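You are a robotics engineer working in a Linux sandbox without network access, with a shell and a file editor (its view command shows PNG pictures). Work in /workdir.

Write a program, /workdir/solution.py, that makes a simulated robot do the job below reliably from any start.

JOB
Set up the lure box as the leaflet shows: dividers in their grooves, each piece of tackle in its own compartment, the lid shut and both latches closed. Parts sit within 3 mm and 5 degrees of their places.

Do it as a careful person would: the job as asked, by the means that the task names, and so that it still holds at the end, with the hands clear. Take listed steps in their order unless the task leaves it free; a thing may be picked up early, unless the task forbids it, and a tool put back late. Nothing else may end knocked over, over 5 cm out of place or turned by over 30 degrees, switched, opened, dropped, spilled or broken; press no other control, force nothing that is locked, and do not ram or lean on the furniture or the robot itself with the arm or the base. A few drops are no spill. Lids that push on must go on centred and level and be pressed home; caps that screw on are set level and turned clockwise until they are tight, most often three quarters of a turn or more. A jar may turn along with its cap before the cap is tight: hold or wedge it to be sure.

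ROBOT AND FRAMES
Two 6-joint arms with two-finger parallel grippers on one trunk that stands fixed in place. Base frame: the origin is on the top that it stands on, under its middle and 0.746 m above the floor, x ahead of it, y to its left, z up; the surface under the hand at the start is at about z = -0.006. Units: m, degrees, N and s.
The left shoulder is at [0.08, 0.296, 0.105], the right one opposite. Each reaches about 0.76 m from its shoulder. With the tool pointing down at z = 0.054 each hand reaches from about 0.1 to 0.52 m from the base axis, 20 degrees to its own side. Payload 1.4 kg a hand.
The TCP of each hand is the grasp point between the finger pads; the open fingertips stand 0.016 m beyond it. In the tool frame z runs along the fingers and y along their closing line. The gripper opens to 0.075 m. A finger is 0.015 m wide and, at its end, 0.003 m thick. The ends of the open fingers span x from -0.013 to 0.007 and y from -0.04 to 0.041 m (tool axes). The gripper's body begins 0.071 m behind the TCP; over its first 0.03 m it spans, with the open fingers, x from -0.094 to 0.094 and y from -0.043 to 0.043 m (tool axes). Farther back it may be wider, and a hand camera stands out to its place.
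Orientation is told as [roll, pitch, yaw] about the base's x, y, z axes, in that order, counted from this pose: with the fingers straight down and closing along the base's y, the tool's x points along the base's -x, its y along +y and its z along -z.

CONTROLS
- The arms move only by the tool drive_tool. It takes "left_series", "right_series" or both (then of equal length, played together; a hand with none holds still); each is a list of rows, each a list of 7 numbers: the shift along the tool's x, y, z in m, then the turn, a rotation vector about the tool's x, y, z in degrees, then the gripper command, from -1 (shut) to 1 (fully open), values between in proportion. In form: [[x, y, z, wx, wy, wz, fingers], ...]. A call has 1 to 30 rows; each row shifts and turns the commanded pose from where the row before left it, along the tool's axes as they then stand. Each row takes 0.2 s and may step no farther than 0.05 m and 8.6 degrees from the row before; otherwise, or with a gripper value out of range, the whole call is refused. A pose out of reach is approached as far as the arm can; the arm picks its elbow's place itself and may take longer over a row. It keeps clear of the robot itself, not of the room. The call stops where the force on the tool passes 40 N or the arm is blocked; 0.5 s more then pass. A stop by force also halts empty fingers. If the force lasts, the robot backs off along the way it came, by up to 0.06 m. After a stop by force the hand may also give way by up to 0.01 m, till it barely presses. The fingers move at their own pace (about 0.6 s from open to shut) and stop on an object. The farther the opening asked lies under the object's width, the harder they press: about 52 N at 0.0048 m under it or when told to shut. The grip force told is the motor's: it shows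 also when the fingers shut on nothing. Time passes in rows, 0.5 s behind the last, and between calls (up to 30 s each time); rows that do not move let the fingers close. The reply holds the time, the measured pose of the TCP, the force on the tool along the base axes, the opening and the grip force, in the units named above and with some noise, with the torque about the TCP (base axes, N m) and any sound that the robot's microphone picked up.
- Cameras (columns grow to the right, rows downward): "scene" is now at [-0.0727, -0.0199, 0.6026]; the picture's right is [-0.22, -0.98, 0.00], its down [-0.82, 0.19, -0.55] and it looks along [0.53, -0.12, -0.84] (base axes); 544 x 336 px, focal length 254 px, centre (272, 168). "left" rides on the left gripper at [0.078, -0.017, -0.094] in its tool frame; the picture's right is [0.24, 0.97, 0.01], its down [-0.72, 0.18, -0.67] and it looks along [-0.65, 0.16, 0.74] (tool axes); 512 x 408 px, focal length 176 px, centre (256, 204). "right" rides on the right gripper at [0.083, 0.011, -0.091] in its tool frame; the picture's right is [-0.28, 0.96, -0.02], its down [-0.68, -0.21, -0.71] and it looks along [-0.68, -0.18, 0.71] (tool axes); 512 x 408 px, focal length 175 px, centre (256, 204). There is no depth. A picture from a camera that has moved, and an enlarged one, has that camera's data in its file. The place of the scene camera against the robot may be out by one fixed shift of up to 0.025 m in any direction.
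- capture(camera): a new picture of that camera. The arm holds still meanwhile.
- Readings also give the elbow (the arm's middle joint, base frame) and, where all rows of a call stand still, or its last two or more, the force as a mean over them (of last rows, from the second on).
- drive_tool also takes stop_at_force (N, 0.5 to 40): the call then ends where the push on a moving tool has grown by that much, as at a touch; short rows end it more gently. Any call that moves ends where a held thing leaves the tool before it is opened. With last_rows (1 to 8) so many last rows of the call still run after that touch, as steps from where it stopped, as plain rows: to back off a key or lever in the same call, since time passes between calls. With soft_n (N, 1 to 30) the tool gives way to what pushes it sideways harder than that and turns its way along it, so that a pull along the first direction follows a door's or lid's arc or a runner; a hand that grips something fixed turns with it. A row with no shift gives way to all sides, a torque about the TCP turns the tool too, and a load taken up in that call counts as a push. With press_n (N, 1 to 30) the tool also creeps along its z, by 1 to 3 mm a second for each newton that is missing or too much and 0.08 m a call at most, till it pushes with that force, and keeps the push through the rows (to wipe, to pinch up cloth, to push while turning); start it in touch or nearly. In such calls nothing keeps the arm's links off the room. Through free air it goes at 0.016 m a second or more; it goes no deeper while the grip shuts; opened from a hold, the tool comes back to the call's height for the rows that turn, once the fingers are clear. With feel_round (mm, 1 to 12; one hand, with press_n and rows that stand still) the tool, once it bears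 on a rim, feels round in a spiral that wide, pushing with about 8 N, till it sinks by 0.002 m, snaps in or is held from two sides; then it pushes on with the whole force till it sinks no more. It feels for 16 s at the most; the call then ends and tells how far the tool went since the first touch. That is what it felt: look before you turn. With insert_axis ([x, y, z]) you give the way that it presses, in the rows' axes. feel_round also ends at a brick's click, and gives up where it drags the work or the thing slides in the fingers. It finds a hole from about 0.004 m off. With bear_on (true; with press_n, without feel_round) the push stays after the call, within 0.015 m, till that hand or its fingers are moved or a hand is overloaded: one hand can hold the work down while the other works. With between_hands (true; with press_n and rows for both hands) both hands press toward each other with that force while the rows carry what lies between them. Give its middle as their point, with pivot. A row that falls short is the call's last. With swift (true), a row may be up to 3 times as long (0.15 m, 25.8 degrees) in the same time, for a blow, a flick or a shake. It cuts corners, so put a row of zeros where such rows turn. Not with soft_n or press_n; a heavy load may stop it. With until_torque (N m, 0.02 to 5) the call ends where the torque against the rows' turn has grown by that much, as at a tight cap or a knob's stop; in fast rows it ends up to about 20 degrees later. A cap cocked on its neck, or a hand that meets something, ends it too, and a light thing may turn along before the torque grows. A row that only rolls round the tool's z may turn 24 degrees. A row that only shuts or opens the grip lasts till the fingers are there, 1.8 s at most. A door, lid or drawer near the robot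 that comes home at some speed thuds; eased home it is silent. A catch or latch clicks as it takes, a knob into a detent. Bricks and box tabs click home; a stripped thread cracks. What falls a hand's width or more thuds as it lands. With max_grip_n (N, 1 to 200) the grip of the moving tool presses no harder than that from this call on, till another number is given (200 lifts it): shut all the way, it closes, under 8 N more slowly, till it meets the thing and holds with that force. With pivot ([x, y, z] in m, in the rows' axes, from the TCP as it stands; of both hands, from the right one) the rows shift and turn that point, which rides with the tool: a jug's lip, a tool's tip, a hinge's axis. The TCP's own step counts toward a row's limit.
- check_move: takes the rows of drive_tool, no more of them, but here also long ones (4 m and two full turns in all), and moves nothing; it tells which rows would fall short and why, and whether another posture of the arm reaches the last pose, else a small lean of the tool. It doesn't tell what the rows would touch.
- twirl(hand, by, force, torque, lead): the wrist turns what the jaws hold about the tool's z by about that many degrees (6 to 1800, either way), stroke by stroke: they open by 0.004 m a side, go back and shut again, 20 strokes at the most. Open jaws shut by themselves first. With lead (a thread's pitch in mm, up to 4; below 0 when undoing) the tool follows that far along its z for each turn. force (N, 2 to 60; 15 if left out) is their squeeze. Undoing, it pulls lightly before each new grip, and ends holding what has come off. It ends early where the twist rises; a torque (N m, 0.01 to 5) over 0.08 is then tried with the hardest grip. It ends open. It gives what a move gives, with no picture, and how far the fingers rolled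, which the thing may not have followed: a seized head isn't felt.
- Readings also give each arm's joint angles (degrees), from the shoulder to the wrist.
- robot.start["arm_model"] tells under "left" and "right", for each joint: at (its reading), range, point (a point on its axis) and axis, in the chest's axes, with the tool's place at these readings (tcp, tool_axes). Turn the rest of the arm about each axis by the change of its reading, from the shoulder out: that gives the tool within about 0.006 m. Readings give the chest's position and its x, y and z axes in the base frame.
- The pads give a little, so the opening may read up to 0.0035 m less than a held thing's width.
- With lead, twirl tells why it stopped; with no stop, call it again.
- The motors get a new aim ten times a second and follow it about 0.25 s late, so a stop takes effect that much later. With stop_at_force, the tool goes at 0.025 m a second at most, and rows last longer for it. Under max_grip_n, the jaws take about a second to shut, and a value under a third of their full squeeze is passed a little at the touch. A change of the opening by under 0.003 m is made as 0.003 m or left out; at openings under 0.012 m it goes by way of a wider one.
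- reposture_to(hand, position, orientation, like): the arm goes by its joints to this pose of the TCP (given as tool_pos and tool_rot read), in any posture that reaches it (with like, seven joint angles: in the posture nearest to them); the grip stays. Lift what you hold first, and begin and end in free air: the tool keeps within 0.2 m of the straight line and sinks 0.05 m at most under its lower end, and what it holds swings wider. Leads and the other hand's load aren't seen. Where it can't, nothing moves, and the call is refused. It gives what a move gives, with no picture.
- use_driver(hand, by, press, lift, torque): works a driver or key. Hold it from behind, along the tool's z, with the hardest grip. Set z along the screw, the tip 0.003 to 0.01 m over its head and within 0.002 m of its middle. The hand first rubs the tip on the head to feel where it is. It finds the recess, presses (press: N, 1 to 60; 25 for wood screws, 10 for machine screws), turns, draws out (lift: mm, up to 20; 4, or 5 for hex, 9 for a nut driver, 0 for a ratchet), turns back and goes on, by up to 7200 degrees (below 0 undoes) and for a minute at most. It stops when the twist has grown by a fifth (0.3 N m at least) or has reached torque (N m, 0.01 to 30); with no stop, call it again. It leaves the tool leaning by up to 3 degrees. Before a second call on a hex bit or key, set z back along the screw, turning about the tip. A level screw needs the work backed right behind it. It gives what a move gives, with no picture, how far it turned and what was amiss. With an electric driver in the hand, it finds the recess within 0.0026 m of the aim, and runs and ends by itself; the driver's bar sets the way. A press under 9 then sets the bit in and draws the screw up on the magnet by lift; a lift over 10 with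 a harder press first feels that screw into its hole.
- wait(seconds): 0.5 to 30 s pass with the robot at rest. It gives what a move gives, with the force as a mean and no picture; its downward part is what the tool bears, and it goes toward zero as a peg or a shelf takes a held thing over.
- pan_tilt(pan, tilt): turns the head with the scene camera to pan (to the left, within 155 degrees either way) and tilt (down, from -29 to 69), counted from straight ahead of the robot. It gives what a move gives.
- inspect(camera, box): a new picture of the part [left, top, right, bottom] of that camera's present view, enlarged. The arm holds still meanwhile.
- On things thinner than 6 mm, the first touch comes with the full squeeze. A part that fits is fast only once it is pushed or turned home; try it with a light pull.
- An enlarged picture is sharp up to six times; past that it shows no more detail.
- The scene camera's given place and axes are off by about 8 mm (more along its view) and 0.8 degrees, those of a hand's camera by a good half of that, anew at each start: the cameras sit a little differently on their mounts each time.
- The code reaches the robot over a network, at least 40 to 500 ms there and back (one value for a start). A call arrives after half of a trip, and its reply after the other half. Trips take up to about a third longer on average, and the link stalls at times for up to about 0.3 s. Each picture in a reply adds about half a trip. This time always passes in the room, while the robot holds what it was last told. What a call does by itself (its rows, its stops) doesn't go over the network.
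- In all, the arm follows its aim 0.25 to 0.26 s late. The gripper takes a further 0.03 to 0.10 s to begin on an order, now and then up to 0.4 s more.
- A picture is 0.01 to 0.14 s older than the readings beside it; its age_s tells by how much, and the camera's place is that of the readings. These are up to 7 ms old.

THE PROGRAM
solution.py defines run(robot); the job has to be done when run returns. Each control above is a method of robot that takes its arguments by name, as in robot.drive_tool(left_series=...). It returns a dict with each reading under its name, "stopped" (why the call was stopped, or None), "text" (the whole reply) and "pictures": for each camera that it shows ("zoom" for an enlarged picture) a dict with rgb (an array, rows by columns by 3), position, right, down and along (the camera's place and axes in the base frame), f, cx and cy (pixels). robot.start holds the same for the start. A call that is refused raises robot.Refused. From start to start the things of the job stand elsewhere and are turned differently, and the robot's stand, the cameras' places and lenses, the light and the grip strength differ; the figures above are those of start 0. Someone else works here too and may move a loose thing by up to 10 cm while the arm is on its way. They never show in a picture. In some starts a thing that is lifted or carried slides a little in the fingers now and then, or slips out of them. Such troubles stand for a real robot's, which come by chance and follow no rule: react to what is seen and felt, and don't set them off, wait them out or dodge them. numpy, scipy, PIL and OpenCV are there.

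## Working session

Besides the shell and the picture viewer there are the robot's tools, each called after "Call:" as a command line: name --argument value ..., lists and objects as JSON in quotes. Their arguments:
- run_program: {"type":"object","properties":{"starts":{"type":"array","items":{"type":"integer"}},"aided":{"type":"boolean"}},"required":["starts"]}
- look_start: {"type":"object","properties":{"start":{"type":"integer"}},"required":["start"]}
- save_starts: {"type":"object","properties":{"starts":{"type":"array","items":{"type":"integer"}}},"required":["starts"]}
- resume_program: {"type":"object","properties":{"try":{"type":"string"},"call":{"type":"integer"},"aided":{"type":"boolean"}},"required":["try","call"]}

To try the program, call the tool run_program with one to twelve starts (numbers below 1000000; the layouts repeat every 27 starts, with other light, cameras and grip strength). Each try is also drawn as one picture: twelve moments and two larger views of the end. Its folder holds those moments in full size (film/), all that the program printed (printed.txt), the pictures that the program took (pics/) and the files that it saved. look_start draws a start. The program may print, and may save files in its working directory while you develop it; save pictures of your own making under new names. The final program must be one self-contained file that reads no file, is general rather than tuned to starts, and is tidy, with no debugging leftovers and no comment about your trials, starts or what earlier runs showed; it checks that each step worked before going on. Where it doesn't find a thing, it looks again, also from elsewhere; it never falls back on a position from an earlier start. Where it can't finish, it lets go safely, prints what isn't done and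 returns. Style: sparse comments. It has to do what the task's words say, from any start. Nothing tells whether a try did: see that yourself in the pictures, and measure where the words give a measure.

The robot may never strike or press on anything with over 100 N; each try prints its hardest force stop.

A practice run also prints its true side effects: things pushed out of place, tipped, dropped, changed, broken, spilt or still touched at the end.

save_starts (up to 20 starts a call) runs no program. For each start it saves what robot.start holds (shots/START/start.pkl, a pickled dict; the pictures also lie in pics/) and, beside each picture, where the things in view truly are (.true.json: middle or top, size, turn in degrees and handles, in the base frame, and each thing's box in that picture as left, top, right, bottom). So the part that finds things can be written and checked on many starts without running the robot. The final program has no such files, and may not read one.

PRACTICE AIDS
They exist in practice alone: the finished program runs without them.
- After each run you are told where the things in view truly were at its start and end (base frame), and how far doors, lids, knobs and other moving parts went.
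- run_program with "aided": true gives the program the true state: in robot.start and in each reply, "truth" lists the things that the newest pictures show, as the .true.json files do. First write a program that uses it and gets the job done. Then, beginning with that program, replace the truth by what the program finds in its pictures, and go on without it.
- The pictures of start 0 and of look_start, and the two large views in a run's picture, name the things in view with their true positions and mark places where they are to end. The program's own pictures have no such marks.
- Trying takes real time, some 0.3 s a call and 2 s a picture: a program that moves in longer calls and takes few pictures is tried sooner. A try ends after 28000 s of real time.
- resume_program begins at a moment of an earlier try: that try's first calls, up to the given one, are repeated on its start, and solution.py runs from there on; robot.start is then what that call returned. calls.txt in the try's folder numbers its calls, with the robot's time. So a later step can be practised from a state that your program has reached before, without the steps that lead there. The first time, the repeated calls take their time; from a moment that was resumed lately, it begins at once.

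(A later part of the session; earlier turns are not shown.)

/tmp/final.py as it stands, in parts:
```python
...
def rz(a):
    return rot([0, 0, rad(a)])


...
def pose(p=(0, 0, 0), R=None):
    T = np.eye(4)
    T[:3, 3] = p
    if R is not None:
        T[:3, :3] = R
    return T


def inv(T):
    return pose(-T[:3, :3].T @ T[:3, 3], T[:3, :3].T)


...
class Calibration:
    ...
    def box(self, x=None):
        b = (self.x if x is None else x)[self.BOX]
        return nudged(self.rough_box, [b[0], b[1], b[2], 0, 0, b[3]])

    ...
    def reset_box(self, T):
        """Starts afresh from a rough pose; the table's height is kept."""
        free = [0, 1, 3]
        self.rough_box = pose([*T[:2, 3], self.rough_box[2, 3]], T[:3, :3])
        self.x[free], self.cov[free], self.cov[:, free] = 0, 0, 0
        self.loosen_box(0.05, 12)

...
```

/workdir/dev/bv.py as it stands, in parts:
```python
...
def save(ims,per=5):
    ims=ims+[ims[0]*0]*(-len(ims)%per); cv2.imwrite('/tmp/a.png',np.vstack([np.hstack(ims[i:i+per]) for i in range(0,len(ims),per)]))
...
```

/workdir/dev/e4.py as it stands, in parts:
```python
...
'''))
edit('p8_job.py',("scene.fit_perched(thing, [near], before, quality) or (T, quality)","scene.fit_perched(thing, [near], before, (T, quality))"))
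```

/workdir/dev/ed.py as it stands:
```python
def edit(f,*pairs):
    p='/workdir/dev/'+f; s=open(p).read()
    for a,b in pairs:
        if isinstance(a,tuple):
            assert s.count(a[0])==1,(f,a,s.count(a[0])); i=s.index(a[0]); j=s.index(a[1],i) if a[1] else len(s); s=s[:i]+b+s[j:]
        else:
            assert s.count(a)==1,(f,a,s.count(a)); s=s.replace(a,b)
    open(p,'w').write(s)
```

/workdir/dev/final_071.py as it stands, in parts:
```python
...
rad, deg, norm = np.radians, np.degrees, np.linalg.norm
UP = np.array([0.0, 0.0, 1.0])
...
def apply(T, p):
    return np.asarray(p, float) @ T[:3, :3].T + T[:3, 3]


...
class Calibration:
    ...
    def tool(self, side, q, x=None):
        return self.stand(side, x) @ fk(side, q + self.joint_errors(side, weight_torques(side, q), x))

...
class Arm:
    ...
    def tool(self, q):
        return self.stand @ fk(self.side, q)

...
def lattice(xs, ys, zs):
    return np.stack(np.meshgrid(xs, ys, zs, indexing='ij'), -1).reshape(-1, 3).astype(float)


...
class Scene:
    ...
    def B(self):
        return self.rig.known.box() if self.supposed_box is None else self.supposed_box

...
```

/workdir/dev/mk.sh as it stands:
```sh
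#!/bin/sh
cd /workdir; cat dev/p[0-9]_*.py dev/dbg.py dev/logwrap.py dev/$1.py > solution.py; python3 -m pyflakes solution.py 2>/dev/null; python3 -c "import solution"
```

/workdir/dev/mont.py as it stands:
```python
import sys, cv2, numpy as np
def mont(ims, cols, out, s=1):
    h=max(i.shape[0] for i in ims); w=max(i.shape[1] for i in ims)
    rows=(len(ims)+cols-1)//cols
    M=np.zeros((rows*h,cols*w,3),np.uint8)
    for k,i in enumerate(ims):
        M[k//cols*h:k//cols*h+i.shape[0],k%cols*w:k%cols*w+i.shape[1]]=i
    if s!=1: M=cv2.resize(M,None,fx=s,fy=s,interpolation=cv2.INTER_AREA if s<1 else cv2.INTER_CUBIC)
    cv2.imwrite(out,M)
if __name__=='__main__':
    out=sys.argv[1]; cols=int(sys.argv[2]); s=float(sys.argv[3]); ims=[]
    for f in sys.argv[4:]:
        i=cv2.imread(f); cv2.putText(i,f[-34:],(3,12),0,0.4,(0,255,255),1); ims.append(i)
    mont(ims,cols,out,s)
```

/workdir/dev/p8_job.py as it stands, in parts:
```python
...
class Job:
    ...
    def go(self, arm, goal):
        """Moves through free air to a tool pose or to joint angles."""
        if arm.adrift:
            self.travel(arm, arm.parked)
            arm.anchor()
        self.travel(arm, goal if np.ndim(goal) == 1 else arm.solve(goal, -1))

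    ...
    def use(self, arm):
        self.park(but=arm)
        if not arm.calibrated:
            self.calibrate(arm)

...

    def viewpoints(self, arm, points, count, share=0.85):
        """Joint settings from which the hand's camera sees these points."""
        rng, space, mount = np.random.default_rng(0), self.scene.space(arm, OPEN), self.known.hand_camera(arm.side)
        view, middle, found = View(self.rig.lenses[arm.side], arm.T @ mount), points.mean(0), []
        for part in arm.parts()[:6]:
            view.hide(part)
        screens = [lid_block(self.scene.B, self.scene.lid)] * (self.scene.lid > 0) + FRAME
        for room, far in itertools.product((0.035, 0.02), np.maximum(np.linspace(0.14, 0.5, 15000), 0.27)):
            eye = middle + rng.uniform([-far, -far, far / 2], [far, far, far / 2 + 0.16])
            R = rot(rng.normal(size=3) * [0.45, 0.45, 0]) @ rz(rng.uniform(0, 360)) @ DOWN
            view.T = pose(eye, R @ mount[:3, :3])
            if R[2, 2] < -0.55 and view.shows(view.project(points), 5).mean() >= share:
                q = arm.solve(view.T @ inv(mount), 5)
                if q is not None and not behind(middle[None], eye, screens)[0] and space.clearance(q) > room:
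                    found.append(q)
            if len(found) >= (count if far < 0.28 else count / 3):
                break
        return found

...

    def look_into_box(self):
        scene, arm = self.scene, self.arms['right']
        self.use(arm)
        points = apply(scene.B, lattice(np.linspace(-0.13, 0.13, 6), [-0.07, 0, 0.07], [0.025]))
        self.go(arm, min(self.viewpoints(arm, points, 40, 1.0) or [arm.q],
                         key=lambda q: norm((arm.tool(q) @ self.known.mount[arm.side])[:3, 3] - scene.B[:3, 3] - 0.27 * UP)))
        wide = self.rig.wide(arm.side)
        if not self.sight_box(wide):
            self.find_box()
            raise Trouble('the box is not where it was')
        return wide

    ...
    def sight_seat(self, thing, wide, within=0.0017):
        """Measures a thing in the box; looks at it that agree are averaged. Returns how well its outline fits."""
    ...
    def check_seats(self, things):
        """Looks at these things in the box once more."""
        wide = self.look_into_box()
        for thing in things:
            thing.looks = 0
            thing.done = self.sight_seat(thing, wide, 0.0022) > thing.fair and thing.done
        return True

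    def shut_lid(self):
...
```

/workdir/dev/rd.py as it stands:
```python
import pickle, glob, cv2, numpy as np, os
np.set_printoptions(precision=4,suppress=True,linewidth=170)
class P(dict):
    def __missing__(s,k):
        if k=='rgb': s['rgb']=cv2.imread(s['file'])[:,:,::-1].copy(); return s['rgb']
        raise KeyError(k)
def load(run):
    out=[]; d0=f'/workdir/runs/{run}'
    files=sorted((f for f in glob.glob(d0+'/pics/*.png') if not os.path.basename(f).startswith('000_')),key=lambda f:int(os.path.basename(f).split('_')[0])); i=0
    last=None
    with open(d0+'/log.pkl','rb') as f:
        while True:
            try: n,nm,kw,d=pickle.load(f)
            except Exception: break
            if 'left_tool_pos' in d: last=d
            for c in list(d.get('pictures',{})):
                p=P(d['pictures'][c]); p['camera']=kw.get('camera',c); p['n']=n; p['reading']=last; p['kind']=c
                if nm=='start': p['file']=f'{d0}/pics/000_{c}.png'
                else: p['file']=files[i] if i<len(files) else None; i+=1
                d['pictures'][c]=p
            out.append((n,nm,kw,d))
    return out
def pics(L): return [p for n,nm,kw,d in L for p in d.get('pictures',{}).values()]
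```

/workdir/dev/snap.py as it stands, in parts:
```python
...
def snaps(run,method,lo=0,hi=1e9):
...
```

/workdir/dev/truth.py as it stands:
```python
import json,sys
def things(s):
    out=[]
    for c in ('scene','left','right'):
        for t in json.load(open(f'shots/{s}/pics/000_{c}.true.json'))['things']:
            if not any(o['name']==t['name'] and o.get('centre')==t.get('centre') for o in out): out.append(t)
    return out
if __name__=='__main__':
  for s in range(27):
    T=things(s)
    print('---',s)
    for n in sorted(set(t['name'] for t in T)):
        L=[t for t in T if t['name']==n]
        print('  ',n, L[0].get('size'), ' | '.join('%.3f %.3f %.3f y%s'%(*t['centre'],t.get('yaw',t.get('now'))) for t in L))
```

```bash
cd /workdir && sed -n 330,540p dev/p6_scene.py
```

```text
        """Looks for one piece of tackle on the table. Returns how well its outline fits, or 0 if it is not found."""
        others = [t.solid(self.where(t)) for t in self.tackle if t is not thing and self.where(t) is not None]
        views = [self.mask(view, others, 0.012 * thing.fallen) for view in views]
        starts = seeds(views, thing.mark, self.z + thing.level, lambda P: norm(P - centre, axis=1) < reach)
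        fits, tried = [(None, 0.0)], []
        maybe_tipped = views[0].camera != 'scene' if isinstance(thing, Bobber) else thing.fallen and isinstance(thing, Tub)
        while len(fits) < 4 and len(tried) < 6 and fits[-1][1] < thing.good:
            T, score = spot(views, thing.score, starts, self.z, thing.turns, 0.03, thing.anchor, 0.004)
            if score < (0.15 if maybe_tipped else 0.5):
                break
            repeats = sum(apart(T, other) < 0.002 for other in tried)
            tried.append(T)
            starts = starts[norm(starts - apply(T, [*thing.anchor, thing.level]), axis=1) > 0.015 + 0.025 * repeats]
            if not repeats and (score >= 0.5 or views[0].shows(views[0].project(apply(T, [thing.level * UP]))).all()):
                ray = gap(shifted(T, thing.level * UP), views[0].T)[:3]
                raised = shifted(T, ray * RACK[2] / ray[2])
                fits.append(self.fit_lying(thing, views, raised if self.on_rack(raised) and self.on_rack(T, 0.4 * thing.width) else T))
                log('found', thing.name, fits[-1][0][:3, 3], yaw_of(fits[-1][0]), score, fits[-1][1])
        T, quality = best_fit(fits)
        if quality < max(least, thing.fair) or self.in_box(T):
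            return 0
        thing.T = T
        return quality

    def tell_apart(self, thing, view):
        """Forgets where a piece of tackle is if the view shows another of its colour there."""
        T, thing.T = thing.T, None
        if not any(self.find_tackle(twin, [view], T[:3, 3], 0.04, twin.good)
                   for twin in self.tackle if twin is not thing and twin.mark == thing.mark and twin.seat is None):
            thing.T = T

    def find_in_box(self, thing, view):
        """The likeliest pose of a piece of tackle in the box."""
        others = [t.solid(self.where(t)) for t in self.tackle if t is not thing and t.seat is not None]
        starts = seeds([view.without(others)], thing.mark, self.z + FLOOR + thing.level,
                       lambda P: (np.abs(apply(inv(self.B), P)) < BOX - 0.008).all(1), 12)
        guesses = [pose(p, self.B[:3, :3] @ rz(yaw)) @ pose(-np.r_[thing.anchor, 0])
                   for p in starts for yaw in range(0, 360, 360 if thing.alike else 30)]
        return best_fit(self.fit_lying(thing, [view], T) for T in [self.B @ thing.place] + guesses)[0]

    def fit_lying(self, thing, views, T):
        """Fits a piece of tackle that lies near T, either way round. It may be seen to have tipped or rolled."""
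        middle, sigma = thing.grip * UP, [0.003, 0.0035, 0.0002, 0, 0, 0.1 * (not thing.alike)]
        ground = FLOOR if self.in_box(T) else RACK[2] * self.on_rack(T)
        level = pose([*apply(T, middle)[:2], self.z + ground], rz(yaw_of(self.B if T[2, 2] < 0.9999 and thing.alike else T)))
        fits = [self.outline(thing, views, level @ pose(R=rz(turn)), sigma) for turn in (0, 180)[:2 - thing.alike]]
        if isinstance(thing, Bobber) and norm(gap(T, views[0].T)[:3]) < 0.36:
            return self.fit_tipped(thing, views, fits[0][0], T[:3, :3]) or fits[0]
        if isinstance(thing, Bait) and best_fit(fits)[1] < 0.31:
            return self.fit_rolled(thing, views, level, best_fit(fits)[1]) or best_fit(fits)
        if isinstance(thing, Tub) and thing.fallen and fits[0][1] < 0.45:
            return self.fit_toppled(thing, views, T, level[2, 3], fits[0][1]) or fits[0]
        return best_fit(fits)

    def fit_toppled(self, tub, views, T, ground, upright_quality):
        """Fits a tub near T that lies on its side, else returns None.

        It is told as tipped only by what a hand has to undo for it to right itself.
        """
        middle, parts = tub.grip * UP, [(shape, pose()) for shape in tub.shapes + [tub.body]]
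        centre, screens = views[0].on_level(views[0].project(apply(T, middle)), ground + tub.width / 2), self.screens(views, T, [tub])

        def fit(S):
            return match(views, parts, S, [0.0002, 0.003, 0.003, 0.2, 0, 0], screens + [drum(S, 0.011, 0.002, 0.026)], middle)

        S, quality = fit(best_fit(fit(pose(centre, rz(yaw) @ ry(88)) @ pose(-middle)) for yaw in range(0, 360, 30))[0])
        front = tub.width / 2 * unit(apply(inv(S), views[0].T[:3, 3]) * [1, 1, 0])
        arc = np.array([rz(a) @ front for a in range(-60, 61, 10)])
        on_lid, on_body = (gather(views[:1], tub.mark, apply(S, arc + z * UP)[None], unseen).mean() for z, unseen in ((0.024, 0.0), (0.01, 1.0)))
        log('toppled', quality, apply(S, middle), deg(np.arctan2(S[1, 2], S[0, 2])), on_lid, on_body)
        if quality < max(0.3, upright_quality + 0.1) or on_lid < on_body + 0.1:
            return None
        return S @ pose(middle, ry(-26)) @ pose(-middle), quality

    def fit_rolled(self, bait, views, T, flat_quality):
        """Fits a bait near T that has rolled off its flank, else returns None.

        On the table it is told as lying flat; in the box, as rolled by what a hand can undo in one go.
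        """
        middle = bait.grip * UP
        S, quality = best_fit(self.outline(bait, views, T @ pose(middle, rz(turn) @ rx(roll)) @ pose(-middle), [0.003, 0.002, 0.002, 0, 0.05, 0.05])
                              for turn in (0, 180) for roll in bait.rests)
        log('keeled', quality, flat_quality, deg(np.arctan2(S[2, 1], S[2, 2])))
        if quality < max(0.33, flat_quality + 0.12):
            return None
        centre = views[0].on_level(views[0].project(apply(S, middle)), T[2, 3] + bait.grip)
        return pose(centre, rz(yaw_of(S)) @ rx(-36 * self.in_box(T))) @ pose(-middle), quality

    def fit_perched(self, bait, views, before, lying):
        """Fits a bait that may have come to rest on the box's walls or on other tackle; lying is its fit on the floor.

        Such a bait is told as not rolled, so that the fingers close across it.
        """
        middle, low, parts = bait.grip * UP, self.z + FLOOR + bait.grip, [(shape, pose()) for shape in bait.shapes]
        pixel = views[0].project(apply(before, middle))

        def fit(S):
            return match(views, parts, S, [0.003, 0.003, 0.003, 0.15, 0.12, 0.12], (), middle)

        fits = [fit(pose(views[0].on_level(pixel, low + rise), rz(yaw_of(before) + turn) @ ry(pitch) @ rx(roll)) @ pose(-middle))
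                for rise, turn, pitch in lattice([0.012, 0.026, 0.04], [0, 180], [-25, 0, 25]) for roll in (0, *bait.rests)]
        S, quality = fit(best_fit(fits)[0])
        has_room = Solids(self.blocks([bait])).clearance(moved(lying[0], bait.balls)) > -0.005
        log('perched', quality, lying[1], has_room, apply(S, middle), apply(S, middle)[2] - low, yaw_of(S), deg(np.arcsin(S[2, 0])))
        if quality < max(0.33, lying[1] * has_room) + 0.03 or apply(S, middle)[2] < low + 0.01:
            return lying
        return pose(apply(S, middle), rz(yaw_of(S)) @ ry(-deg(np.arcsin(S[2, 0])))) @ pose(-middle), quality

    def fit_tipped(self, bobber, views, T, before):
        """Fits a bobber near T that does not stand upright, else returns None. A glint on it may look like its button.

        One that lies on its side is told as tipped only by what a hand can undo in one go.
        """
        screens, middle, stood = self.screens(views, T, [bobber]), bobber.grip * UP, before[2, 2] > 0.92
        ray = unit(apply(T, middle) - views[0].T[:3, 3])

        def off_colour(S):
            return bobber.off_colour(views[0], S, screens + [lid_block(self.B, self.lid + a) for a in (-3, 3)])

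        def signs(S):
            button = match(views, [(bobber.button, pose())], S, [0.0003, 0.0003, 0, 0, 0, 0], screens)[1]
            return 0.3 * (button or -0.3) - 2 * off_colour(S)

        def fit(R, doubt, odds):
            S, quality = self.outline(bobber, views, pose(centre, R) @ pose(-middle), [0.001] * 3 + [doubt, doubt, 0])
            return S, quality, quality + signs(S) + odds - 0.15 * (S[:3, 2] @ ray < -0.93 and S[2, 2] < 0.92)

        if stood and signs(T) > 0.06:
            return None
        centre = apply(best_fit(match(views, [(bobber.ball, pose())], shifted(T, d), [0.002] * 3 + [0] * 3, screens)
                                for d in [-0.01 * ray, 0 * ray, 0.01 * ray, *ring(0.009, 0, 7)])[0], middle)
        turns = sorted((rz(a) @ ry(tip) @ rz(-a) for tip in bobber.rests for a in range(0, 360, 20)),
                       key=lambda R: off_colour(pose(centre, R) @ pose(-middle)))
        fits = [fit(R, 0.1, 0) for R in turns[:16]] + [fit(before, 0.05, 0.1)]
        upright = fit(np.eye(3), 0.015, 0.15 * stood)
        T, quality, _ = max([upright] + [found for found in fits if found[0][2, 2] < 0.87], key=lambda found: found[2])
        log('rolled', quality, max([f[2] for f in fits if f[0][2, 2] < 0.87] + [-1]) - upright[2], signs(T), deg(np.arccos(T[2, 2])))
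        if T is upright[0] or quality < bobber.good:
            return None
        excess = max(np.arccos(T[2, 2]) - rad(75), 0)
        return pose(apply(T, middle), rot(excess * unit(np.cross(T[:3, 2], UP))) @ T[:3, :3]) @ pose(-middle), quality

    def fit_held(self, thing, views, T, pads):
        """Fits a thing that is held near T. It may have slid or turned between the pads."""
        spin, fingers = pose(), []
        if isinstance(thing, Divider):
            sigma = [0.0006, 0.0025, 0.0025, 0.025, 0.012, 0.01]
            # Its near end shows in front of the fingers.
            views[0].hidden[:], fingers = 0, [block(pads @ pose(-PAD), [-0.008, -0.03, -0.09], [0.01, 0.03, 0.019])]
        elif isinstance(thing, Bait):
            sigma = [0.002, 0.002, 0.0015, 0, 0.05, 0.05]
        else:
            sigma, spin = [0.0025, 0.0015, 0.0018, 0, 0, 0], pose(R=rz(yaw_of(inv(T) @ pads)))

        def fit(slip, doubt, odds):
            S, quality = self.outline(thing, views, pads @ slip @ inv(pads) @ T @ spin, doubt, fingers)
            return quality - odds - 18 * norm(apply(S, thing.grip * UP) - apply(T, thing.grip * UP)), S @ inv(spin), quality

        plain, others = fit(pose(), sigma, 0), []
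        if plain[2] < 0.46:
            others += [fit(pose(p), sigma, 0.02) for p in lattice(np.linspace(-0.012, 0.012, 5), [0], [-0.007, 0, 0.007])]
        if plain[2] < 0.4 and not isinstance(thing, (Divider, Bobber)):
            others += [fit(pose(R=ry(a)), sigma + 0.05 * np.eye(6)[4], 0.05 + abs(a) / 1000) for a in (-36, -24, -12, 12, 24, 36)]
        return max([plain] + [other for other in others if other[2] > 0.22 + thing.good / 2], key=lambda found: found[0])[1:]

    def fit_depth(self, thing, view, T, quality):
        """At a flat angle, a thing's size tells its distance better than the table's height does."""
        ray = unit(apply(T, thing.grip * UP) - view.T[:3, 3])
        fits = [self.outline(thing, [view], shifted(T, s * ray), [0.003, 0.003, 0.002, 0, 0, 0])
                for s in np.linspace(-0.024, 0.024, 7) if ray[2] > -0.63 and thing.alike]
        return best_fit([(T, quality + 0.05)] + fits)[0]

    def outline(self, thing, views, T, sigma, screens=()):
        parts = [(shape, pose()) for shape in thing.shapes]
        return match(views, parts, T, sigma, [*self.screens(views, T, [thing]), *screens], thing.grip * UP)

    def refresh(self, view, but=None):
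        """Notes the tackle that has been moved, as far as this view tells."""
        def score(thing):
            return thing.score(lambda name, points, unseen=0.0: gather([view], name, apply(thing.T, points)[None], unseen))[0]

        for thing in self.tackle:
            if thing is not but and thing.T is not None and score(thing) < 0.4:
                before, middle = thing.T, apply(thing.T, thing.grip * UP)
                if self.find_tackle(thing, [view], middle, 0.13):
                    whole = view.inside(view.project(corners(thing.solid(thing.T)))).all()
                    log('refresh', thing.name, whole, score(thing), norm(apply(thing.T, thing.grip * UP) - middle))
                    if not whole or score(thing) < 0.33 or norm(apply(thing.T, thing.grip * UP) - middle) < 0.015:
                        thing.T = before

    def free_spots(self, view, reserved=()):
        """Bare places on the table, each with its distance to the nearest thing."""
        P = lattice(np.arange(0.1, 0.6, 0.02), np.arange(-0.7, 0.4, 0.02), [self.z])
        patch = np.vstack([ring(0.02, 0, 6), ring(0.04, 0), ring(0.055, 0, 24)])
        bare = gather([self.mask(view)], 'plain', P[:, None] + patch).min(1) > 0.3
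        box = block(self.B, BOX * [-1, -1, 0], BOX + [0, 0.11, 0])
        room = Solids(self.blocks() + FRAME + self.avoided + [box, *reserved]).distances(P).min(0)
        return P[bare & (room > 0.05)], room[bare & (room > 0.05)]

    def sight_latch(self, x, view):
        """Measures a latch's angle by its orange outline."""
        orange, scores = (layer(view, 'orange') - 0.4) * (view.hidden == 0), []
        for angle in range(int(LATCH_OPEN) + 1):
            mask, T = np.zeros_like(view.hidden), latch_frame(self.B, x, angle)
            for lo, hi in (([-0.018, -0.0035, 0.002], [0.018, -0.0005, 0.03]), ([-0.018, -0.009, 0.0275], [0.018, 0.0065, 0.031])):
                view.paint(mask, corners(block(T, lo, hi)))
            scores.append(orange[mask > 0].sum() / (np.count_nonzero(mask) + 50))
        log('latch', x, np.argmax(scores), max(scores))
        if max(scores) > 0.1:
            self.latches[x] = float(np.argmax(scores))
        return max(scores) > 0.1
```

```bash
cd /workdir/runs/071_start550/pics && python3 -c "
from PIL import Image
ims=[Image.open(f).convert('RGB') for f in ['597_right.png','604_zoom.png','605_zoom.png','606_zoom.png','607_zoom.png','608_zoom.png']]
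W=Image.new('RGB',(1536,816))
for k,i in enumerate(ims): W.paste(i.resize((512,408)),(k%3*512,k//3*408))
W.save('/tmp/a.png')"
cd /workdir; cat > dev/meas.py <<'EOF'
"""Measures the 'truly, at the end' lines (stdin) against the box."""
import sys,re,numpy as np
for line in sys.stdin:
    items=re.findall(r'([a-z ]+) middle \[([^\]]*)\], turned (-?[\d.]+) ',line)
    if not items: continue
    P=[(n.strip(),np.array([float(x) for x in p.split(',')]),float(a)) for n,p,a in items]
    _,c,a=P[0]; a0=a; a=np.radians(a); R=np.array([[np.cos(a),-np.sin(a)],[np.sin(a),np.cos(a)]])
    print(' | '.join('%s %.1f %.1f %.0f'%(n.split()[-1][:4],*(1000*(p-c)[:2]@R),1000*(p-c)[2]) for n,p,t in P[1:]))
EOF
echo "lure box middle [0.331, -0.059, 0.018], turned -45.0 degrees; divider middle [0.273, -0.055, 0.019], turned 135.0 degrees; divider middle [0.336, -0.117, 0.019], turned -45.0 degrees; divider middle [0.242, -0.024, 0.019], turned -45.0 degrees; divider middle [0.304, -0.086, 0.019], turned 135.0 degrees; divider middle [0.332, 0.004, 0.019], turned -45.0 degrees; divider middle [0.394, -0.058, 0.019], turned -45.0 degrees; round bobber middle [0.225, -0.007, 0.017], turned 2.0 degrees; split shot tub middle [0.256, -0.039, 0.014], turned 136.0 degrees; round bobber middle [0.288, -0.071, 0.017], turned -101.0 degrees; swivel tub middle [0.32, -0.101, 0.014], turned -167.0 degrees; leader spool middle [0.368, -0.148, 0.009], turned 81.0 degrees; small crankbait middle [0.299, 0.034, 0.009], turned -45.0 degrees; small crankbait middle [0.362, -0.029, 0.009], turned -45.0 degrees; small crankbait middle [0.425, -0.09, 0.009], turned -45.0 degrees;" | python3 dev/meas.py; grep -n "^ROW\|ROW,\|PITCH" dev/p3_lines.py | head -5; cat dev/p7_plan.py | sed -n 1,135p
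```

```text
divi -43.8 -38.2 1 | divi 44.5 -37.5 1 | divi -87.7 -38.2 1 | divi -0.0 -38.2 1 | divi -43.8 45.3 1 | divi 43.8 45.3 1 | bobb -111.7 -38.2 -1 | tub -67.2 -38.9 -4 | bobb -21.9 -38.9 -1 | tub 21.9 -37.5 -4 | spoo 89.1 -36.8 -9 | cran -88.4 43.1 -9 | cran 0.7 43.1 -9 | cran 88.4 44.5 -9
112:WALL, FLOOR, PITCH, ROW = 0.003, 0.004, 0.044, 0.04175


# ---------------------------------------------------------------- choosing grasps

PAD = np.array([-0.001, 0.0, TIP - 0.005])
TILTS = (0, -8, -15, -22, -30, -36, -42, -43.5, -45, -48, -51, 10, 20, 30, 40)
Hold = namedtuple('Hold', 'merit arm tilt lean shift yaw out')


def leeway(way):
    """The degrees by which these joint settings stay off the joints' limits and off the stretched elbow."""
    return np.minimum(np.array(way) - Q_LOW - [0, 0, 19, 0, 0, 0], Q_HIGH - way).min()


def grasp(thing, T, hold, depth=0.0):
    """The tool's pose for a hold on the thing at T. The flattest holds, for the farthest reach, get to its middle only at depth 1."""
    R = rz(hold.yaw) @ rx(hold.lean) @ DOWN @ ry(hold.tilt)
    low = ((FINGER[:, :3] - PAD) @ (R[2] * [1, 0, 1]) - FINGER[:, 3]).min() - abs(R[2, 1]) * (thing.width + thing.slack) / 2
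    short = (1 - depth) * ramp(hold.tilt, -42, -45) * (0.003 + 0.2 * thing.width) * unit(R[:, 2] * [1, 1, 0])
    return T @ pose([hold.shift, 0, max(thing.grip, 0.0025 - low)] - R @ PAD - short, R)


def offset_in(tool, G):
    """How far a thing sits off its hold when the fingers close at tool instead of G; they centre it on their line."""
    miss = inv(tool) @ G
    return pose(miss[:3, 3] * [1, 0, 1], rot(rotvec(miss[:3, :3]) * [0, 1, 0]))


def rated(thing, T, hold, space, boxed):
    """The hold with its merit (about the clearance in mm) and its way out, or None where it is impossible."""
    G, best = grasp(thing, T, hold), None
    q = hold.arm.solve(G, 2)
    room, own = (-1, -1) if q is None else space.gaps(q)
    if T[2, 2] < 0.96:
        ground = apply(T, thing.grip * UP)[2] - min(thing.grip, thing.width / 2)
        room = min(room, 3 * ((moved(G, space.hand) @ [0, 0, 1, -1]).min() - ground - 0.002))
    if min(room, own) < -0.001:
        return None
    ways = [0.035 * UP] if isinstance(thing, Divider) and not boxed else [0.05 * UP, 0.045 * unit(UP - 2 * G[:3, 2]) + 0.007 * UP][:2 - boxed]
    # A bait's tapering tail is the least sure place to hold it.
    off_centre = 300 * abs(hold.shift) + 5 * (hold.shift > 0.01)
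    for out in ways:
        above = hold.arm.solve(shifted(G, out), 2)
        if above is not None:
            least, own_least = np.minimum((room, own), space.gaps(above))
            limit = min(leeway([q, above]), 10)
            awkward = 0.03 * abs(hold.tilt) + 2 * ramp(hold.tilt, -42, -45) + 0.15 * abs(hold.lean) + off_centre
            merit = (1000 * min(3 * least + 0.004 if boxed else least, 0.012, own_least / 2, 0.0015 * limit) +
                     0.2 * limit - awkward - ramp(q[2], 48, 28))
            if min(least, own_least) > -0.001 and (best is None or merit > best.merit + 0.5):
                best = hold._replace(merit=merit, out=out)
    return best


def grip_space(scene, thing, arm, boxed):
    """The free space for a hand at the thing. Nothing else may come between the fingers with a piece of tackle."""
    width = min(OPEN, thing.width + (thing.play - 0.001 if boxed else thing.slack))
    span = beads(*([PAD[0], side * (width / 2 - 0.003), PAD[2], 0.003] for side in (-1, 1)), 11) if thing in scene.tackle else None
    return scene.space(arm, width, span, [thing], dip=0.02, planning=True)


def deepest_grasp(scene, thing, hold):
    """The tool's pose for a hold on a thing on the table, as deep as the arm reaches."""
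    space = grip_space(scene, thing, hold.arm, False)
    for depth in np.linspace(1, 0, 11):
        G = grasp(thing, thing.T, hold, depth)
        q = hold.arm.solve(G, 3)
        if q is not None and space.clearance(q) > 0.003:
            break
    return G


def much_alike(a, b):
    return a.arm is b.arm and abs(a.tilt - b.tilt) < 10 and abs(wrap(a.yaw - b.yaw)) < 20


def holds(scene, thing, T, boxed, styles=None):
    """All holds on the thing at T, best first; those that have failed count less. A style is (arm, tilt, lean, shift)."""
    styles = styles or list(itertools.product(scene.rig.able, TILTS, thing.leans, thing.shifts[:1 if boxed else None]))
    spaces = {arm: grip_space(scene, thing, arm, boxed) for arm in {style[0] for style in styles}}
    found = [rated(thing, T, Hold(0, *style, yaw, None), spaces[style[0]], boxed) for style in styles for yaw in thing.yaws]
    found = [hold._replace(merit=hold.merit - 1.5 * sum(much_alike(hold, other) for other in thing.failed)) for hold in found if hold]
    return sorted(found, key=lambda hold: -hold.merit)


def styles_of(found, count):
    """The best few styles of each arm among these holds."""
    styles = list(dict.fromkeys(hold[1:5] for hold in found))
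    return [s for k, s in enumerate(styles) if sum(better[0] is s[0] for better in styles[:k]) < count]


def top(found):
    return found[0][0] if found else -np.inf


def pairs(thing, firsts, lasts):
    """(merit, first, last) for the holds at two places that are one and the same in the hand, best first."""
    def kind(hold):
        return hold[1:5 if thing.alike else 6]

    best = {kind(hold): hold for hold in reversed(lasts)}
    found = [(a, best[kind(a)]) for a in firsts if kind(a) in best]
    return sorted([(min(a.merit, b.merit) + 0.1 * (a.merit + b.merit) - 3 * (not a.arm.calibrated), a, b) for a, b in found],
                  key=lambda leg: -leg[0])


def stopover(scene, thing, firsts, lasts, spots):
    """A place on the table where the thing can be taken anew: (merit, the legs that lead there, its pose)."""
    styles, (P, room), best = [styles_of(firsts, 4), styles_of(lasts, 3)], spots, (-np.inf, [], None)
    if not (firsts and lasts):
        return best
    start = firsts[0].arm.T if scene.where(thing) is None else scene.where(thing)
    cost = 0.08 * (norm(P - start[:3, 3], axis=1) + norm(P - scene.B[:3, 3], axis=1)) - np.minimum(room, 0.11)
    for hold in (max(found, key=lambda hold: hold.merit + 3 * hold.arm.calibrated) for found in (firsts, lasts)):
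        cost += 4 * (norm(P[:, :2] - ARM_BASE[hold.arm.side][:2], axis=1) - 0.33 + 0.003 * hold.tilt) ** 2
    for k in range(min(len(P), 70)):
        p = P[np.argmin(cost)]
        cost += 0.1 * np.exp(-(norm(P - p, axis=1) / 0.025) ** 2)
        for yaw in [0] if thing.alike else range(0, 360, 30):
            S = pose(p, rz(yaw))
            there = pairs(thing, firsts, holds(scene, thing, S, False, styles[0]))
            onward = there and pairs(thing, holds(scene, thing, S, False, styles[1]), lasts)
            if onward:
                merits = top(there), top(onward)
                best = max(best, (0.9 * min(merits) + 0.1 * max(merits), there, S), key=lambda found: found[0])
        if best[0] > min(top(firsts), top(lasts)) - 0.2 * k:
            break
    return best


# ---------------------------------------------------------------- sliding the box or the rack

Slide = namedtuple('Slide', 'merit goal handle hold in_the_way')
```

View /tmp/a.png

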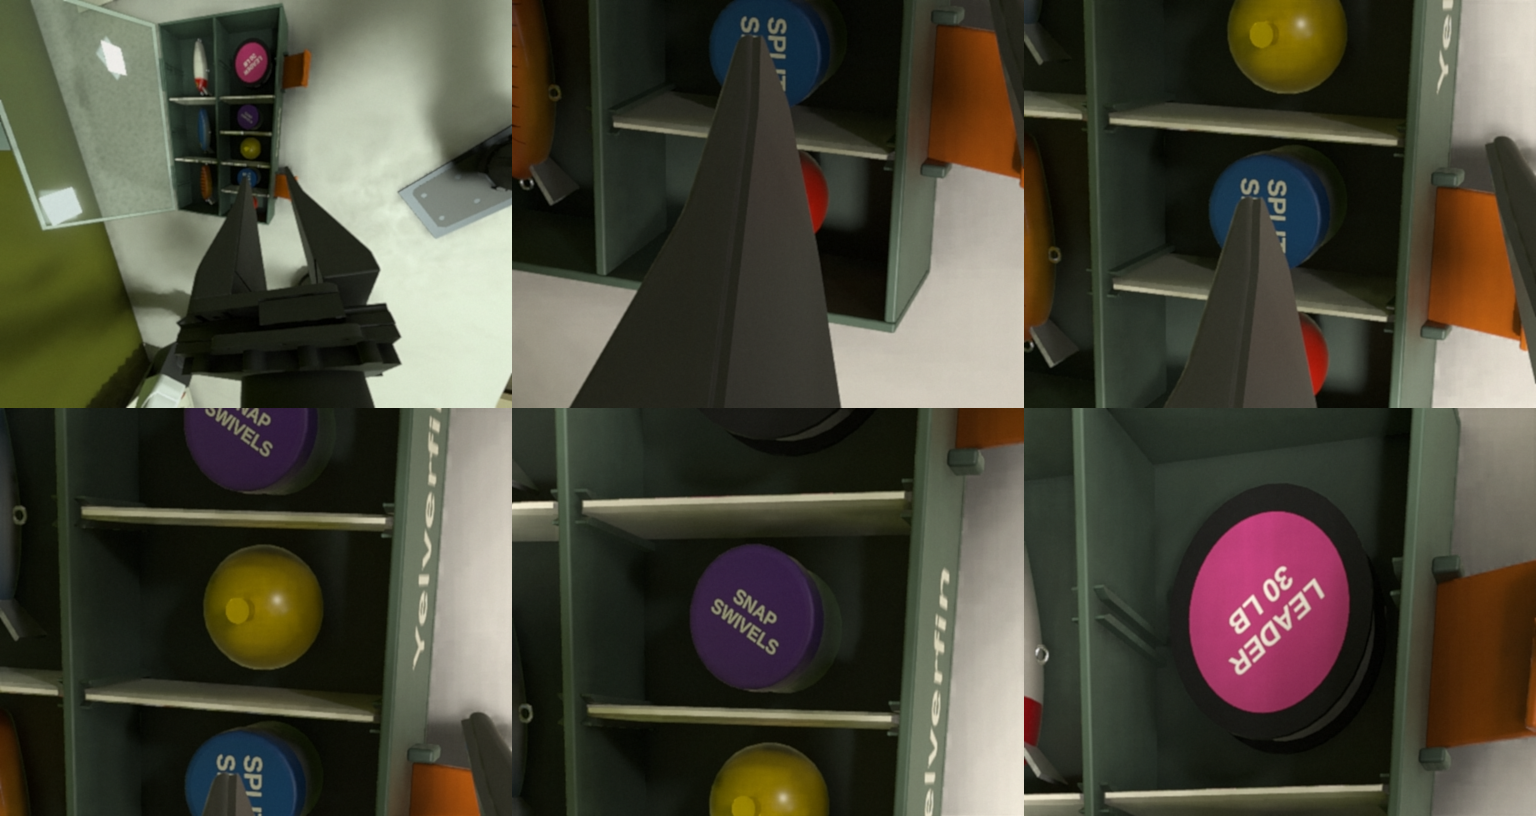

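```bash
cd /workdir
python3 - <<'EOF'
import sys; sys.path.insert(0,'dev')
from ed import edit
s=open('dev/p8_job.py').read()
if 'def look_into_box(self, choice' not in s:
  edit('p8_job.py',
("""    def look_into_box(self):
        scene, arm = self.scene, self.arms['right']
        self.use(arm)
        points = apply(scene.B, lattice(np.linspace(-0.13, 0.13, 6), [-0.07, 0, 0.07], [0.025]))
        self.go(arm, min(self.viewpoints(arm, points, 40, 1.0) or [arm.q],
                         key=lambda q: norm((arm.tool(q) @ self.known.mount[arm.side])[:3, 3] - scene.B[:3, 3] - 0.27 * UP)))
""",
"""    def look_into_box(self, choice=1):
        \"\"\"A view of all compartments, from the place of first or of second choice.\"\"\"
        scene, arm = self.scene, self.arms['right']
        self.use(arm)
        points = apply(scene.B, lattice(np.linspace(-0.13, 0.13, 13), np.linspace(-0.07, 0.07, 9), [0.025]))
        options = sorted(self.viewpoints(arm, points, 40, 1.0) or [arm.q],
                         key=lambda q: norm((arm.tool(q) @ self.known.mount[arm.side])[:3, 3] - scene.B[:3, 3] - 0.27 * UP))
        self.go(arm, options[:choice][-1])
"""),
("""        \"\"\"Looks at these things in the box once more.\"\"\"
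        wide = self.look_into_box()
        for thing in things:
            thing.looks = 0
            thing.done = self.sight_seat(thing, wide, 0.0022) > thing.fair and thing.done
        return True
""",
"""        \"\"\"Looks at these things in the box once more, and from a second place at those that seem amiss.\"\"\"
        seats = {thing: thing.seat for thing in things}
        for choice in (1, 2):
            wide = self.look_into_box(choice)
            for thing in things:
                thing.seat, thing.looks = seats[thing], 0
                thing.done = self.sight_seat(thing, wide, 0.0022) > thing.fair and thing.done
            things = [thing for thing in things if not thing.done]
            if not things:
                break
        return True
"""))
EOF
grep -n "look_into_box" dev/p*.py; cat dev/snap.py; cat dev/replay.py 2>/dev/null | head -70; ls shots | wc -l
```

```text
dev/p8_job.py:163:    def look_into_box(self, choice=1):
dev/p8_job.py:349:        wide, scene, thing.seat = self.look_into_box(), self.scene, thing.place
dev/p8_job.py:666:            wide = self.look_into_box(choice)
"""snap.py run... : replays runs with their own code, pickles the Job at the entry of chosen methods.
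snaps(run, method) then yields (call, job, args) made of the PRESENT code, wired to the logged replies."""
import sys,io,types,pickle,importlib.util,contextlib
import lib
from lib import *
METHODS='sight sight_held stow locate check_seats shut_lid close_latch recover keep survey fit_divider sight_box find_box put_back'.split()
class Pk(pickle.Pickler):
    def persistent_id(s,o):
        if isinstance(o,(types.FunctionType,Replay,types.GeneratorType,itertools.chain)) or type(o).__name__ in('View','Shape'): return 'x'
        if isinstance(o,np.ndarray) and o.size>1e5: return 'x'
class OldHold:
    def __new__(c,*a): return Hold(*(a if len(a)==7 else a[:4]+(0,)+a[4:]))
class Un(pickle.Unpickler):
    def persistent_load(s,i): return None
    def find_class(s,m,n):
        if n=='Hold': return OldHold
        return getattr(lib,n) if m=='sol' else super().find_class(m,n)
class Truthful(Replay):
    last_text=''
    @property
    def seen_truth(s):
        now=[]; k=s.i
        while k>0 and not(now and s.L[k][1]=='drive_tool'): now+=(s.L[k][3].get('truth') or [])*bool(s.L[k][3].get('pictures')); k-=1
        return dict(now=now,**{'box':t for t in now if t['name']=='lure box'})
def make(run,until=1500):
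    spec=importlib.util.spec_from_file_location('sol',f'/workdir/runs/{run}/solution.py'); S=importlib.util.module_from_spec(spec); sys.modules['sol']=S; spec.loader.exec_module(S)
    R=Replay(run); R.L=R.L[:until]; R.__dict__.update(seen_truth=None,last_text=''); out=[]
    for m in METHODS:
        def new(self,*a,m=m,old=getattr(S.Job,m,None)):
            f=io.BytesIO(); Pk(f).dump((self,a)); out.append((m,R.i,f.getvalue()))
            for e in R.L[1:max(1,R.i-30)]:
                for p in e[3].get('pictures',{}).values(): p.pop('rgb',0)
            return old(self,*a)
        setattr(S.Job,m,new)
    try:
        with contextlib.redirect_stdout(io.StringIO()): S.run(R)
    except Replay.End: pass
    pickle.dump(out,open(f'/workdir/runs/{run}/snaps.pkl','wb')); print(run,R.i,len(R.L),len(out))
def snaps(run,method,lo=0,hi=1e9):
    if not os.path.exists(f'/workdir/runs/{run}/snaps.pkl'): make(run)
    R=Truthful(run); fresh={t.name:t for t in tackle_list()}
    for m,i,b in pickle.load(open(f'/workdir/runs/{run}/snaps.pkl','rb')):
        if m==method and lo<=i<=hi:
            job,a=Un(io.BytesIO(b)).load(); R.i=i; job.rig.robot=R; job.rig.lenses=dict(R.start['pictures'])
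            for t in job.scene.tackle: t.__dict__.update(fresh[t.name].__dict__)
            job.__dict__.setdefault('begun',set())
            yield i,job,a
def watch(ims,keep=lambda:True):
    """draws every outline fit into ims"""
    old=lib.match
    def match(views,parts,T,sigma,screens=(),pivot=(0,0,0)):
        T1,q=old(views,parts,T,sigma,screens,pivot)
        for v in views if keep() else []:
            im=show(v)
            for s,at in parts: draw_shape(im,v,s,T@at,screens,(255,0,0)); draw_shape(im,v,s,T1@at,screens,(0,255,0))
            cv2.putText(im,'q%.2f'%q,(5,20),0,.6,(255,0,255),2); ims.append(im)
        return T1,q
    lib.match=match
if __name__=='__main__':
    from multiprocessing import Pool
    with Pool(2,maxtasksperchild=1) as P: P.map(make,sys.argv[1:],1)
183
```

```bash
cd /workdir && ls runs/*/snaps.pkl | tail -3; cat dev/lib.py | head -40; python3 -c "
import json,glob
f=sorted(glob.glob('shots/3/pics/*scene*.true.json'))[0]; print(open(f).read()[:500])"
```

```text
runs/066_start506/snaps.pkl
runs/067_start512/snaps.pkl
runs/069_start529/snaps.pkl
from scipy.optimize import least_squares
import glob,sys
sys.path.insert(0,'/workdir/dev')
from rd import *
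from mont import mont
import truth
exec(compile(''.join(open(f).read() for f in sorted(glob.glob('/workdir/dev/p[0-9]*_*.py'))+['/workdir/dev/dbg.py']),'parts','exec'))

def rect(v,o,a,b,ra,rb,s=5000,gamma=0.6):
    A,Bb=np.meshgrid(np.arange(ra[0],ra[1],1/s),np.arange(rb[1],rb[0],-1/s))
    im=(255*(sample(v.rgb,v.project(np.array(o)+A[...,None]*np.array(a)+Bb[...,None]*np.array(b)))[:,:,::-1]/255)**gamma).astype('u1').copy()
    st=0.01 if s<9000 else 0.005
    for i in range(int(np.ceil(ra[0]/st)),int(ra[1]/st)+1):
        x=int(round((i*st-ra[0])*s)); cv2.putText(im,'%d'%round(i*st*1e3),(x-8,10),0,0.35,(0,0,255))
        for j in range(int(np.ceil(rb[0]/st)),int(rb[1]/st)+1):
            y=int(round((rb[1]-j*st)*s)); cv2.circle(im,(x,y),1,(0,255,255),-1); cv2.putText(im,'%d'%round(j*st*1e3),(0,y+3),0,0.35,(0,0,255))
    return im

def plot(series,w=400,h=220,title=''):
    im=np.full((h,w,3),255,np.uint8); X=np.concatenate([s[0] for s in series]); Y=np.concatenate([s[1] for s in series])
    x0,x1,y0,y1=X.min(),X.max()+1e-9,Y.min(),Y.max()+1e-9; f=lambda x,y:(int(40+(x-x0)/(x1-x0)*(w-50)),int(h-18-(y-y0)/(y1-y0)*(h-36)))
    if y0<0<y1: cv2.line(im,f(x0,0),f(x1,0),(200,200,200))
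    for s,c in zip(series,[(255,0,0),(0,0,255),(0,150,0),(0,150,200),(200,0,200),(0,0,0)]*9):
        for a in zip(*s): cv2.circle(im,f(*a),2,c,-1)
    for t,p in (('%.2f'%y0,(0,h-18)),('%.2f'%y1,(0,22)),('%.2f'%x0,(40,h-3)),('%.2f'%x1,(w-45,h-3)),(title,(60,11))): cv2.putText(im,t,p,0,0.38,(0,0,0))
    return im


class Replay:
    """feeds a logged run's replies back in order"""
    class Refused(Exception): pass
    class End(Exception): pass
    def __init__(s,run,strict=True):
        s.L=[e for e in load(run) if not e[1].startswith('note:')]; s.start=s.L[0][3]; s.i=0; s.strict=strict
    def note(s,*a,**k): pass
    def __getattr__(s,name):
        def call(**kw):
            s.i+=1
            if s.i>=len(s.L): raise s.End()
            n,nm,k,d=s.L[s.i]
{"time_s": 0.0, "things": [{"name": "lure box", "centre": [0.283, -0.231, 0.016], "size": [0.27, 0.177, 0.045], "yaw": -51.0, "tilt": 0, "foot_top_z": [-0.007, 0.038], "box": [254, 105, 361, 211]}, {"name": "divider", "centre": [0.448, -0.416, 0.019], "size": [0.003, 0.079, 0.039], "yaw": -81.0, "tilt": 3, "foot_top_z": [-0.001, 0.038], "box": [340, 85, 357, 110]}, {"name": "divider", "centre": [0.453, -0.449, 0.019], "size": [0.003, 0.079, 0.039], "yaw": -81.0, "tilt": 3, "foot_top_z": [-0.001,
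```

```bash
cd /workdir && cat > dev/tvp.py <<'EOF'
from snap import *
import json,time
i,job,a=next(snaps('069_start529','stow'))
scene,arm=job.scene,job.arms['right']
B0=scene.B; furn=list(scene.furniture)
scene.rack=None; scene.furniture=[]
for t in scene.tackle+scene.dividers: t.T=t.slot=t.seat=None
for st in range(int(sys.argv[1]),27,2):
    f=sorted(glob.glob('/workdir/shots/%d/pics/*.true.json'%st))
    b=[t for g in f for t in json.load(open(g))['things'] if t['name']=='lure box']
    if not b: print(st,'none'); continue
    b=b[0]; job.known.reset_box(pose([*b['centre'][:2],b['foot_top_z'][0]],rz(b['yaw'])))
    job.rig.reply['right_gripper_width']=0.026
    out=[]
    for nx,ny in ((6,3),(13,9)):
        t0=time.time()
        points=apply(scene.B,lattice(np.linspace(-0.13,0.13,nx),np.linspace(-0.07,0.07,ny),[0.025]))
        o=job.viewpoints(arm,points,40,1.0)
        E=sorted((apply(inv(scene.B),(arm.tool(q)@job.known.mount['right'])[:3,3]) for q in o),key=lambda e:norm(e-0.27*UP))
        out.append('%d %.0fs %s'%(len(o),time.time()-t0,' '.join(str((100*e).round().astype(int)) for e in E[:2])))
    print(st,' || '.join(out),flush=True)
EOF
cd dev && (python3 tvp.py 0 > /tmp/v0.txt 2>&1 & python3 tvp.py 1 > /tmp/v1.txt 2>&1; wait); sort -n /tmp/v0.txt /tmp/v1.txt
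```

```text
0 25 0s [-12  -3  28] [-11  -8  30] || 18 0s [-12  -3  28] [-11  -8  30]
1 14 0s [ 8  1 30] [  6 -11  20] || 14 1s [ 8  1 30] [-8 -8 30]
2 17 0s [-1  8 27] [ -1 -14  30] || 14 0s [ -7 -18  26] [  2 -19  31]
3 14 1s [-5  6 30] [ 11 -16  28] || 14 1s [ 11 -16  28] [  4 -19  31]
4 25 0s [-8 -8 28] [-12 -11  28] || 20 0s [-19 -10  26] [ 12 -18  26]
5 18 0s [-1 16 28] [-13  10  22] || 15 0s [-1 16 28] [-13  10  22]
6 26 0s [ 7  5 27] [ -4 -11  28] || 15 0s [ -4 -11  28] [  5 -18  23]
7 18 0s [ -2 -13  30] [  3 -14  25] || 14 0s [ -8 -18  26] [ -6 -20  28]
8 21 0s [-7  1 25] [-8 -1 30] || 14 0s [-7  1 25] [-8 -1 30]
9 15 0s [ -5 -11  28] [ -5 -19  26] || 14 0s [ -5 -11  28] [ -5 -19  26]
10 21 0s [ -1 -14  30] [14 -4 25] || 16 0s [ -7 -19  26] [-20  -5  28]
11 24 0s [-4 -5 28] [-3  8 29] || 20 0s [-4 -5 28] [-3  8 29]
12 24 0s [-10  -6  28] [ -2 -15  27] || 22 0s [-10  -6  28] [ -5 -14  24]
13 24 0s [ 3  1 30] [ 4  1 30] || 19 0s [ 3  1 30] [ 4  1 30]
14 17 0s [ -5 -11  28] [ -5 -19  26] || 14 0s [ -5 -11  28] [ -5 -19  26]
15 14 0s [-7 -9 21] [ -5 -11  21] || 14 0s [ -9 -18  26] [  0 -20  31]
16 23 0s [ 6  6 27] [ -4 -16  28] || 20 0s [ -4 -16  28] [  2 -18  29]
17 24 0s [  2 -14  25] [13 -8 27] || 20 0s [  1 -16  28] [ 12 -10  22]
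18 17 0s [ 0 -4 24] [-1 -6 28] || 14 0s [ -6 -10  21] [-11 -16  26]
19 18 0s [ 0  8 27] [ -2 -13  30] || 14 0s [-15 -12  28] [ -8 -18  26]
20 21 0s [ 0 -4 24] [-1 -6 28] || 14 0s [ -6 -10  21] [-11 -17  26]
21 22 0s [ 7  5 27] [  1 -10  29] || 14 0s [ -4 -11  28] [ -4 -19  26]
22 14 1s [-1 -6 24] [-5 -6 27] || 14 2s [-1 -6 24] [ 2 -8 29]
23 20 0s [  1 -10  29] [ -4 -11  28] || 14 0s [ -4 -11  28] [ 7 10 27]
24 16 0s [ 8  2 27] [ 3 -8 24] || 14 1s [ -7 -10  29] [  3 -13  26]
25 21 0s [ 6  5 27] [ -3 -11  28] || 19 0s [ -3 -11  28] [ -5 -15  28]
26 30 0s [  2 -10  29] [ -3 -12  28] || 24 0s [ -3 -12  28] [ -4 -15  28]
```

```bash
cd /workdir && python3 - <<'EOF'
import sys; sys.path.insert(0,'dev')
from ed import edit
edit('p8_job.py',
("""    def viewpoints(self, arm, points, count, share=0.85):
        \"\"\"Joint settings from which the hand's camera sees these points.\"\"\"""",
"""    def viewpoints(self, arm, points, count, share=0.85, aside=1.0):
        \"\"\"Joint settings from which the hand's camera sees these points; the less aside, the more from above.\"\"\""""),
("[far, far, far / 2 + 0.16])\n","[far, far, far / 2 + 0.16]) * [aside, aside, 1]\n"),
("sorted(self.viewpoints(arm, points, 40, 1.0) or [arm.q],","sorted([q for aside in (0.35, 1) for q in self.viewpoints(arm, points, 40, 1.0, aside)] or [arm.q],"))
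EOF
sed -i 's/o=job.viewpoints(arm,points,40,1.0)/o=[q for a in (1,0.35)[:1+(nx>6)] for q in job.viewpoints(arm,points,40,1.0,a)]/' dev/tvp.py
cd dev && (python3 tvp.py 0 > /tmp/v0.txt 2>&1 & python3 tvp.py 1 > /tmp/v1.txt 2>&1; wait); sort -n /tmp/v0.txt /tmp/v1.txt
```

```text
0 25 0s [-12  -3  28] [-11  -8  30] || 32 1s [-3 -1 29] [ 2  0 31]
1 14 0s [ 8  1 30] [  6 -11  20] || 28 1s [ 1 -2 26] [-1 -3 27]
2 17 0s [-1  8 27] [ -1 -14  30] || 28 2s [ 6 -5 27] [-4 -1 36]
3 14 1s [-5  6 30] [ 11 -16  28] || 29 2s [ 1  0 30] [ 2 -3 27]
4 25 0s [-8 -8 28] [-12 -11  28] || 29 2s [ 2  1 31] [ -3 -11  25]
5 18 0s [-1 16 28] [-13  10  22] || 29 2s [-6  0 30] [-6  3 34]
6 26 0s [ 7  5 27] [ -4 -11  28] || 29 2s [ 6 -5 29] [ 5  4 31]
7 18 0s [ -2 -13  30] [  3 -14  25] || 28 2s [ 0 -7 30] [ 1 -6 20]
8 21 0s [-7  1 25] [-8 -1 30] || 28 1s [-3  0 25] [-2  0 30]
9 15 0s [ -5 -11  28] [ -5 -19  26] || 28 2s [ 5  4 31] [-7 -6 23]
10 21 0s [ -1 -14  30] [14 -4 25] || 30 2s [ 2 -6 30] [ 0 -7 30]
11 24 0s [-4 -5 28] [-3  8 29] || 34 1s [ 1  2 27] [-5 -2 25]
12 24 0s [-10  -6  28] [ -2 -15  27] || 36 1s [ 0  0 32] [ 6  2 29]
13 24 0s [ 3  1 30] [ 4  1 30] || 33 1s [ 0  0 26] [-1 -1 30]
14 17 0s [ -5 -11  28] [ -5 -19  26] || 28 2s [ 6  4 31] [ 3 -7 23]
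15 14 0s [-7 -9 21] [ -5 -11  21] || 28 2s [ 2 -8 23] [ 3 10 30]
16 23 0s [ 6  6 27] [ -4 -16  28] || 34 2s [-3 -4 31] [ 3 -7 24]
17 24 0s [  2 -14  25] [13 -8 27] || 34 2s [ 6  0 30] [-3  5 31]
18 17 0s [ 0 -4 24] [-1 -6 28] || 28 1s [ 1  1 31] [ 3 -6 27]
19 18 0s [ 0  8 27] [ -2 -13  30] || 28 2s [ 6  3 31] [-5 -5 31]
20 21 0s [ 0 -4 24] [-1 -6 28] || 28 1s [ 1  1 31] [-3  0 32]
21 22 0s [ 7  5 27] [  1 -10  29] || 28 2s [ 7 -4 27] [ 5  4 31]
22 14 1s [-1 -6 24] [-5 -6 27] || 28 3s [ 2  5 28] [-5 -2 26]
23 20 0s [  1 -10  29] [ -4 -11  28] || 28 1s [ 0 -4 25] [ 7 -4 27]
24 16 0s [ 8  2 27] [ 3 -8 24] || 27 2s [ 1  2 31] [ 3 -6 31]
25 21 0s [ 6  5 27] [ -3 -11  28] || 33 2s [ 0  0 32] [-8  1 29]
26 30 0s [  2 -10  29] [ -3 -12  28] || 39 2s [-3 -4 31] [ 4 -6 20]
```

```bash
cd /workdir && sh dev/mk.sh r10
```

```text
(no output)
```

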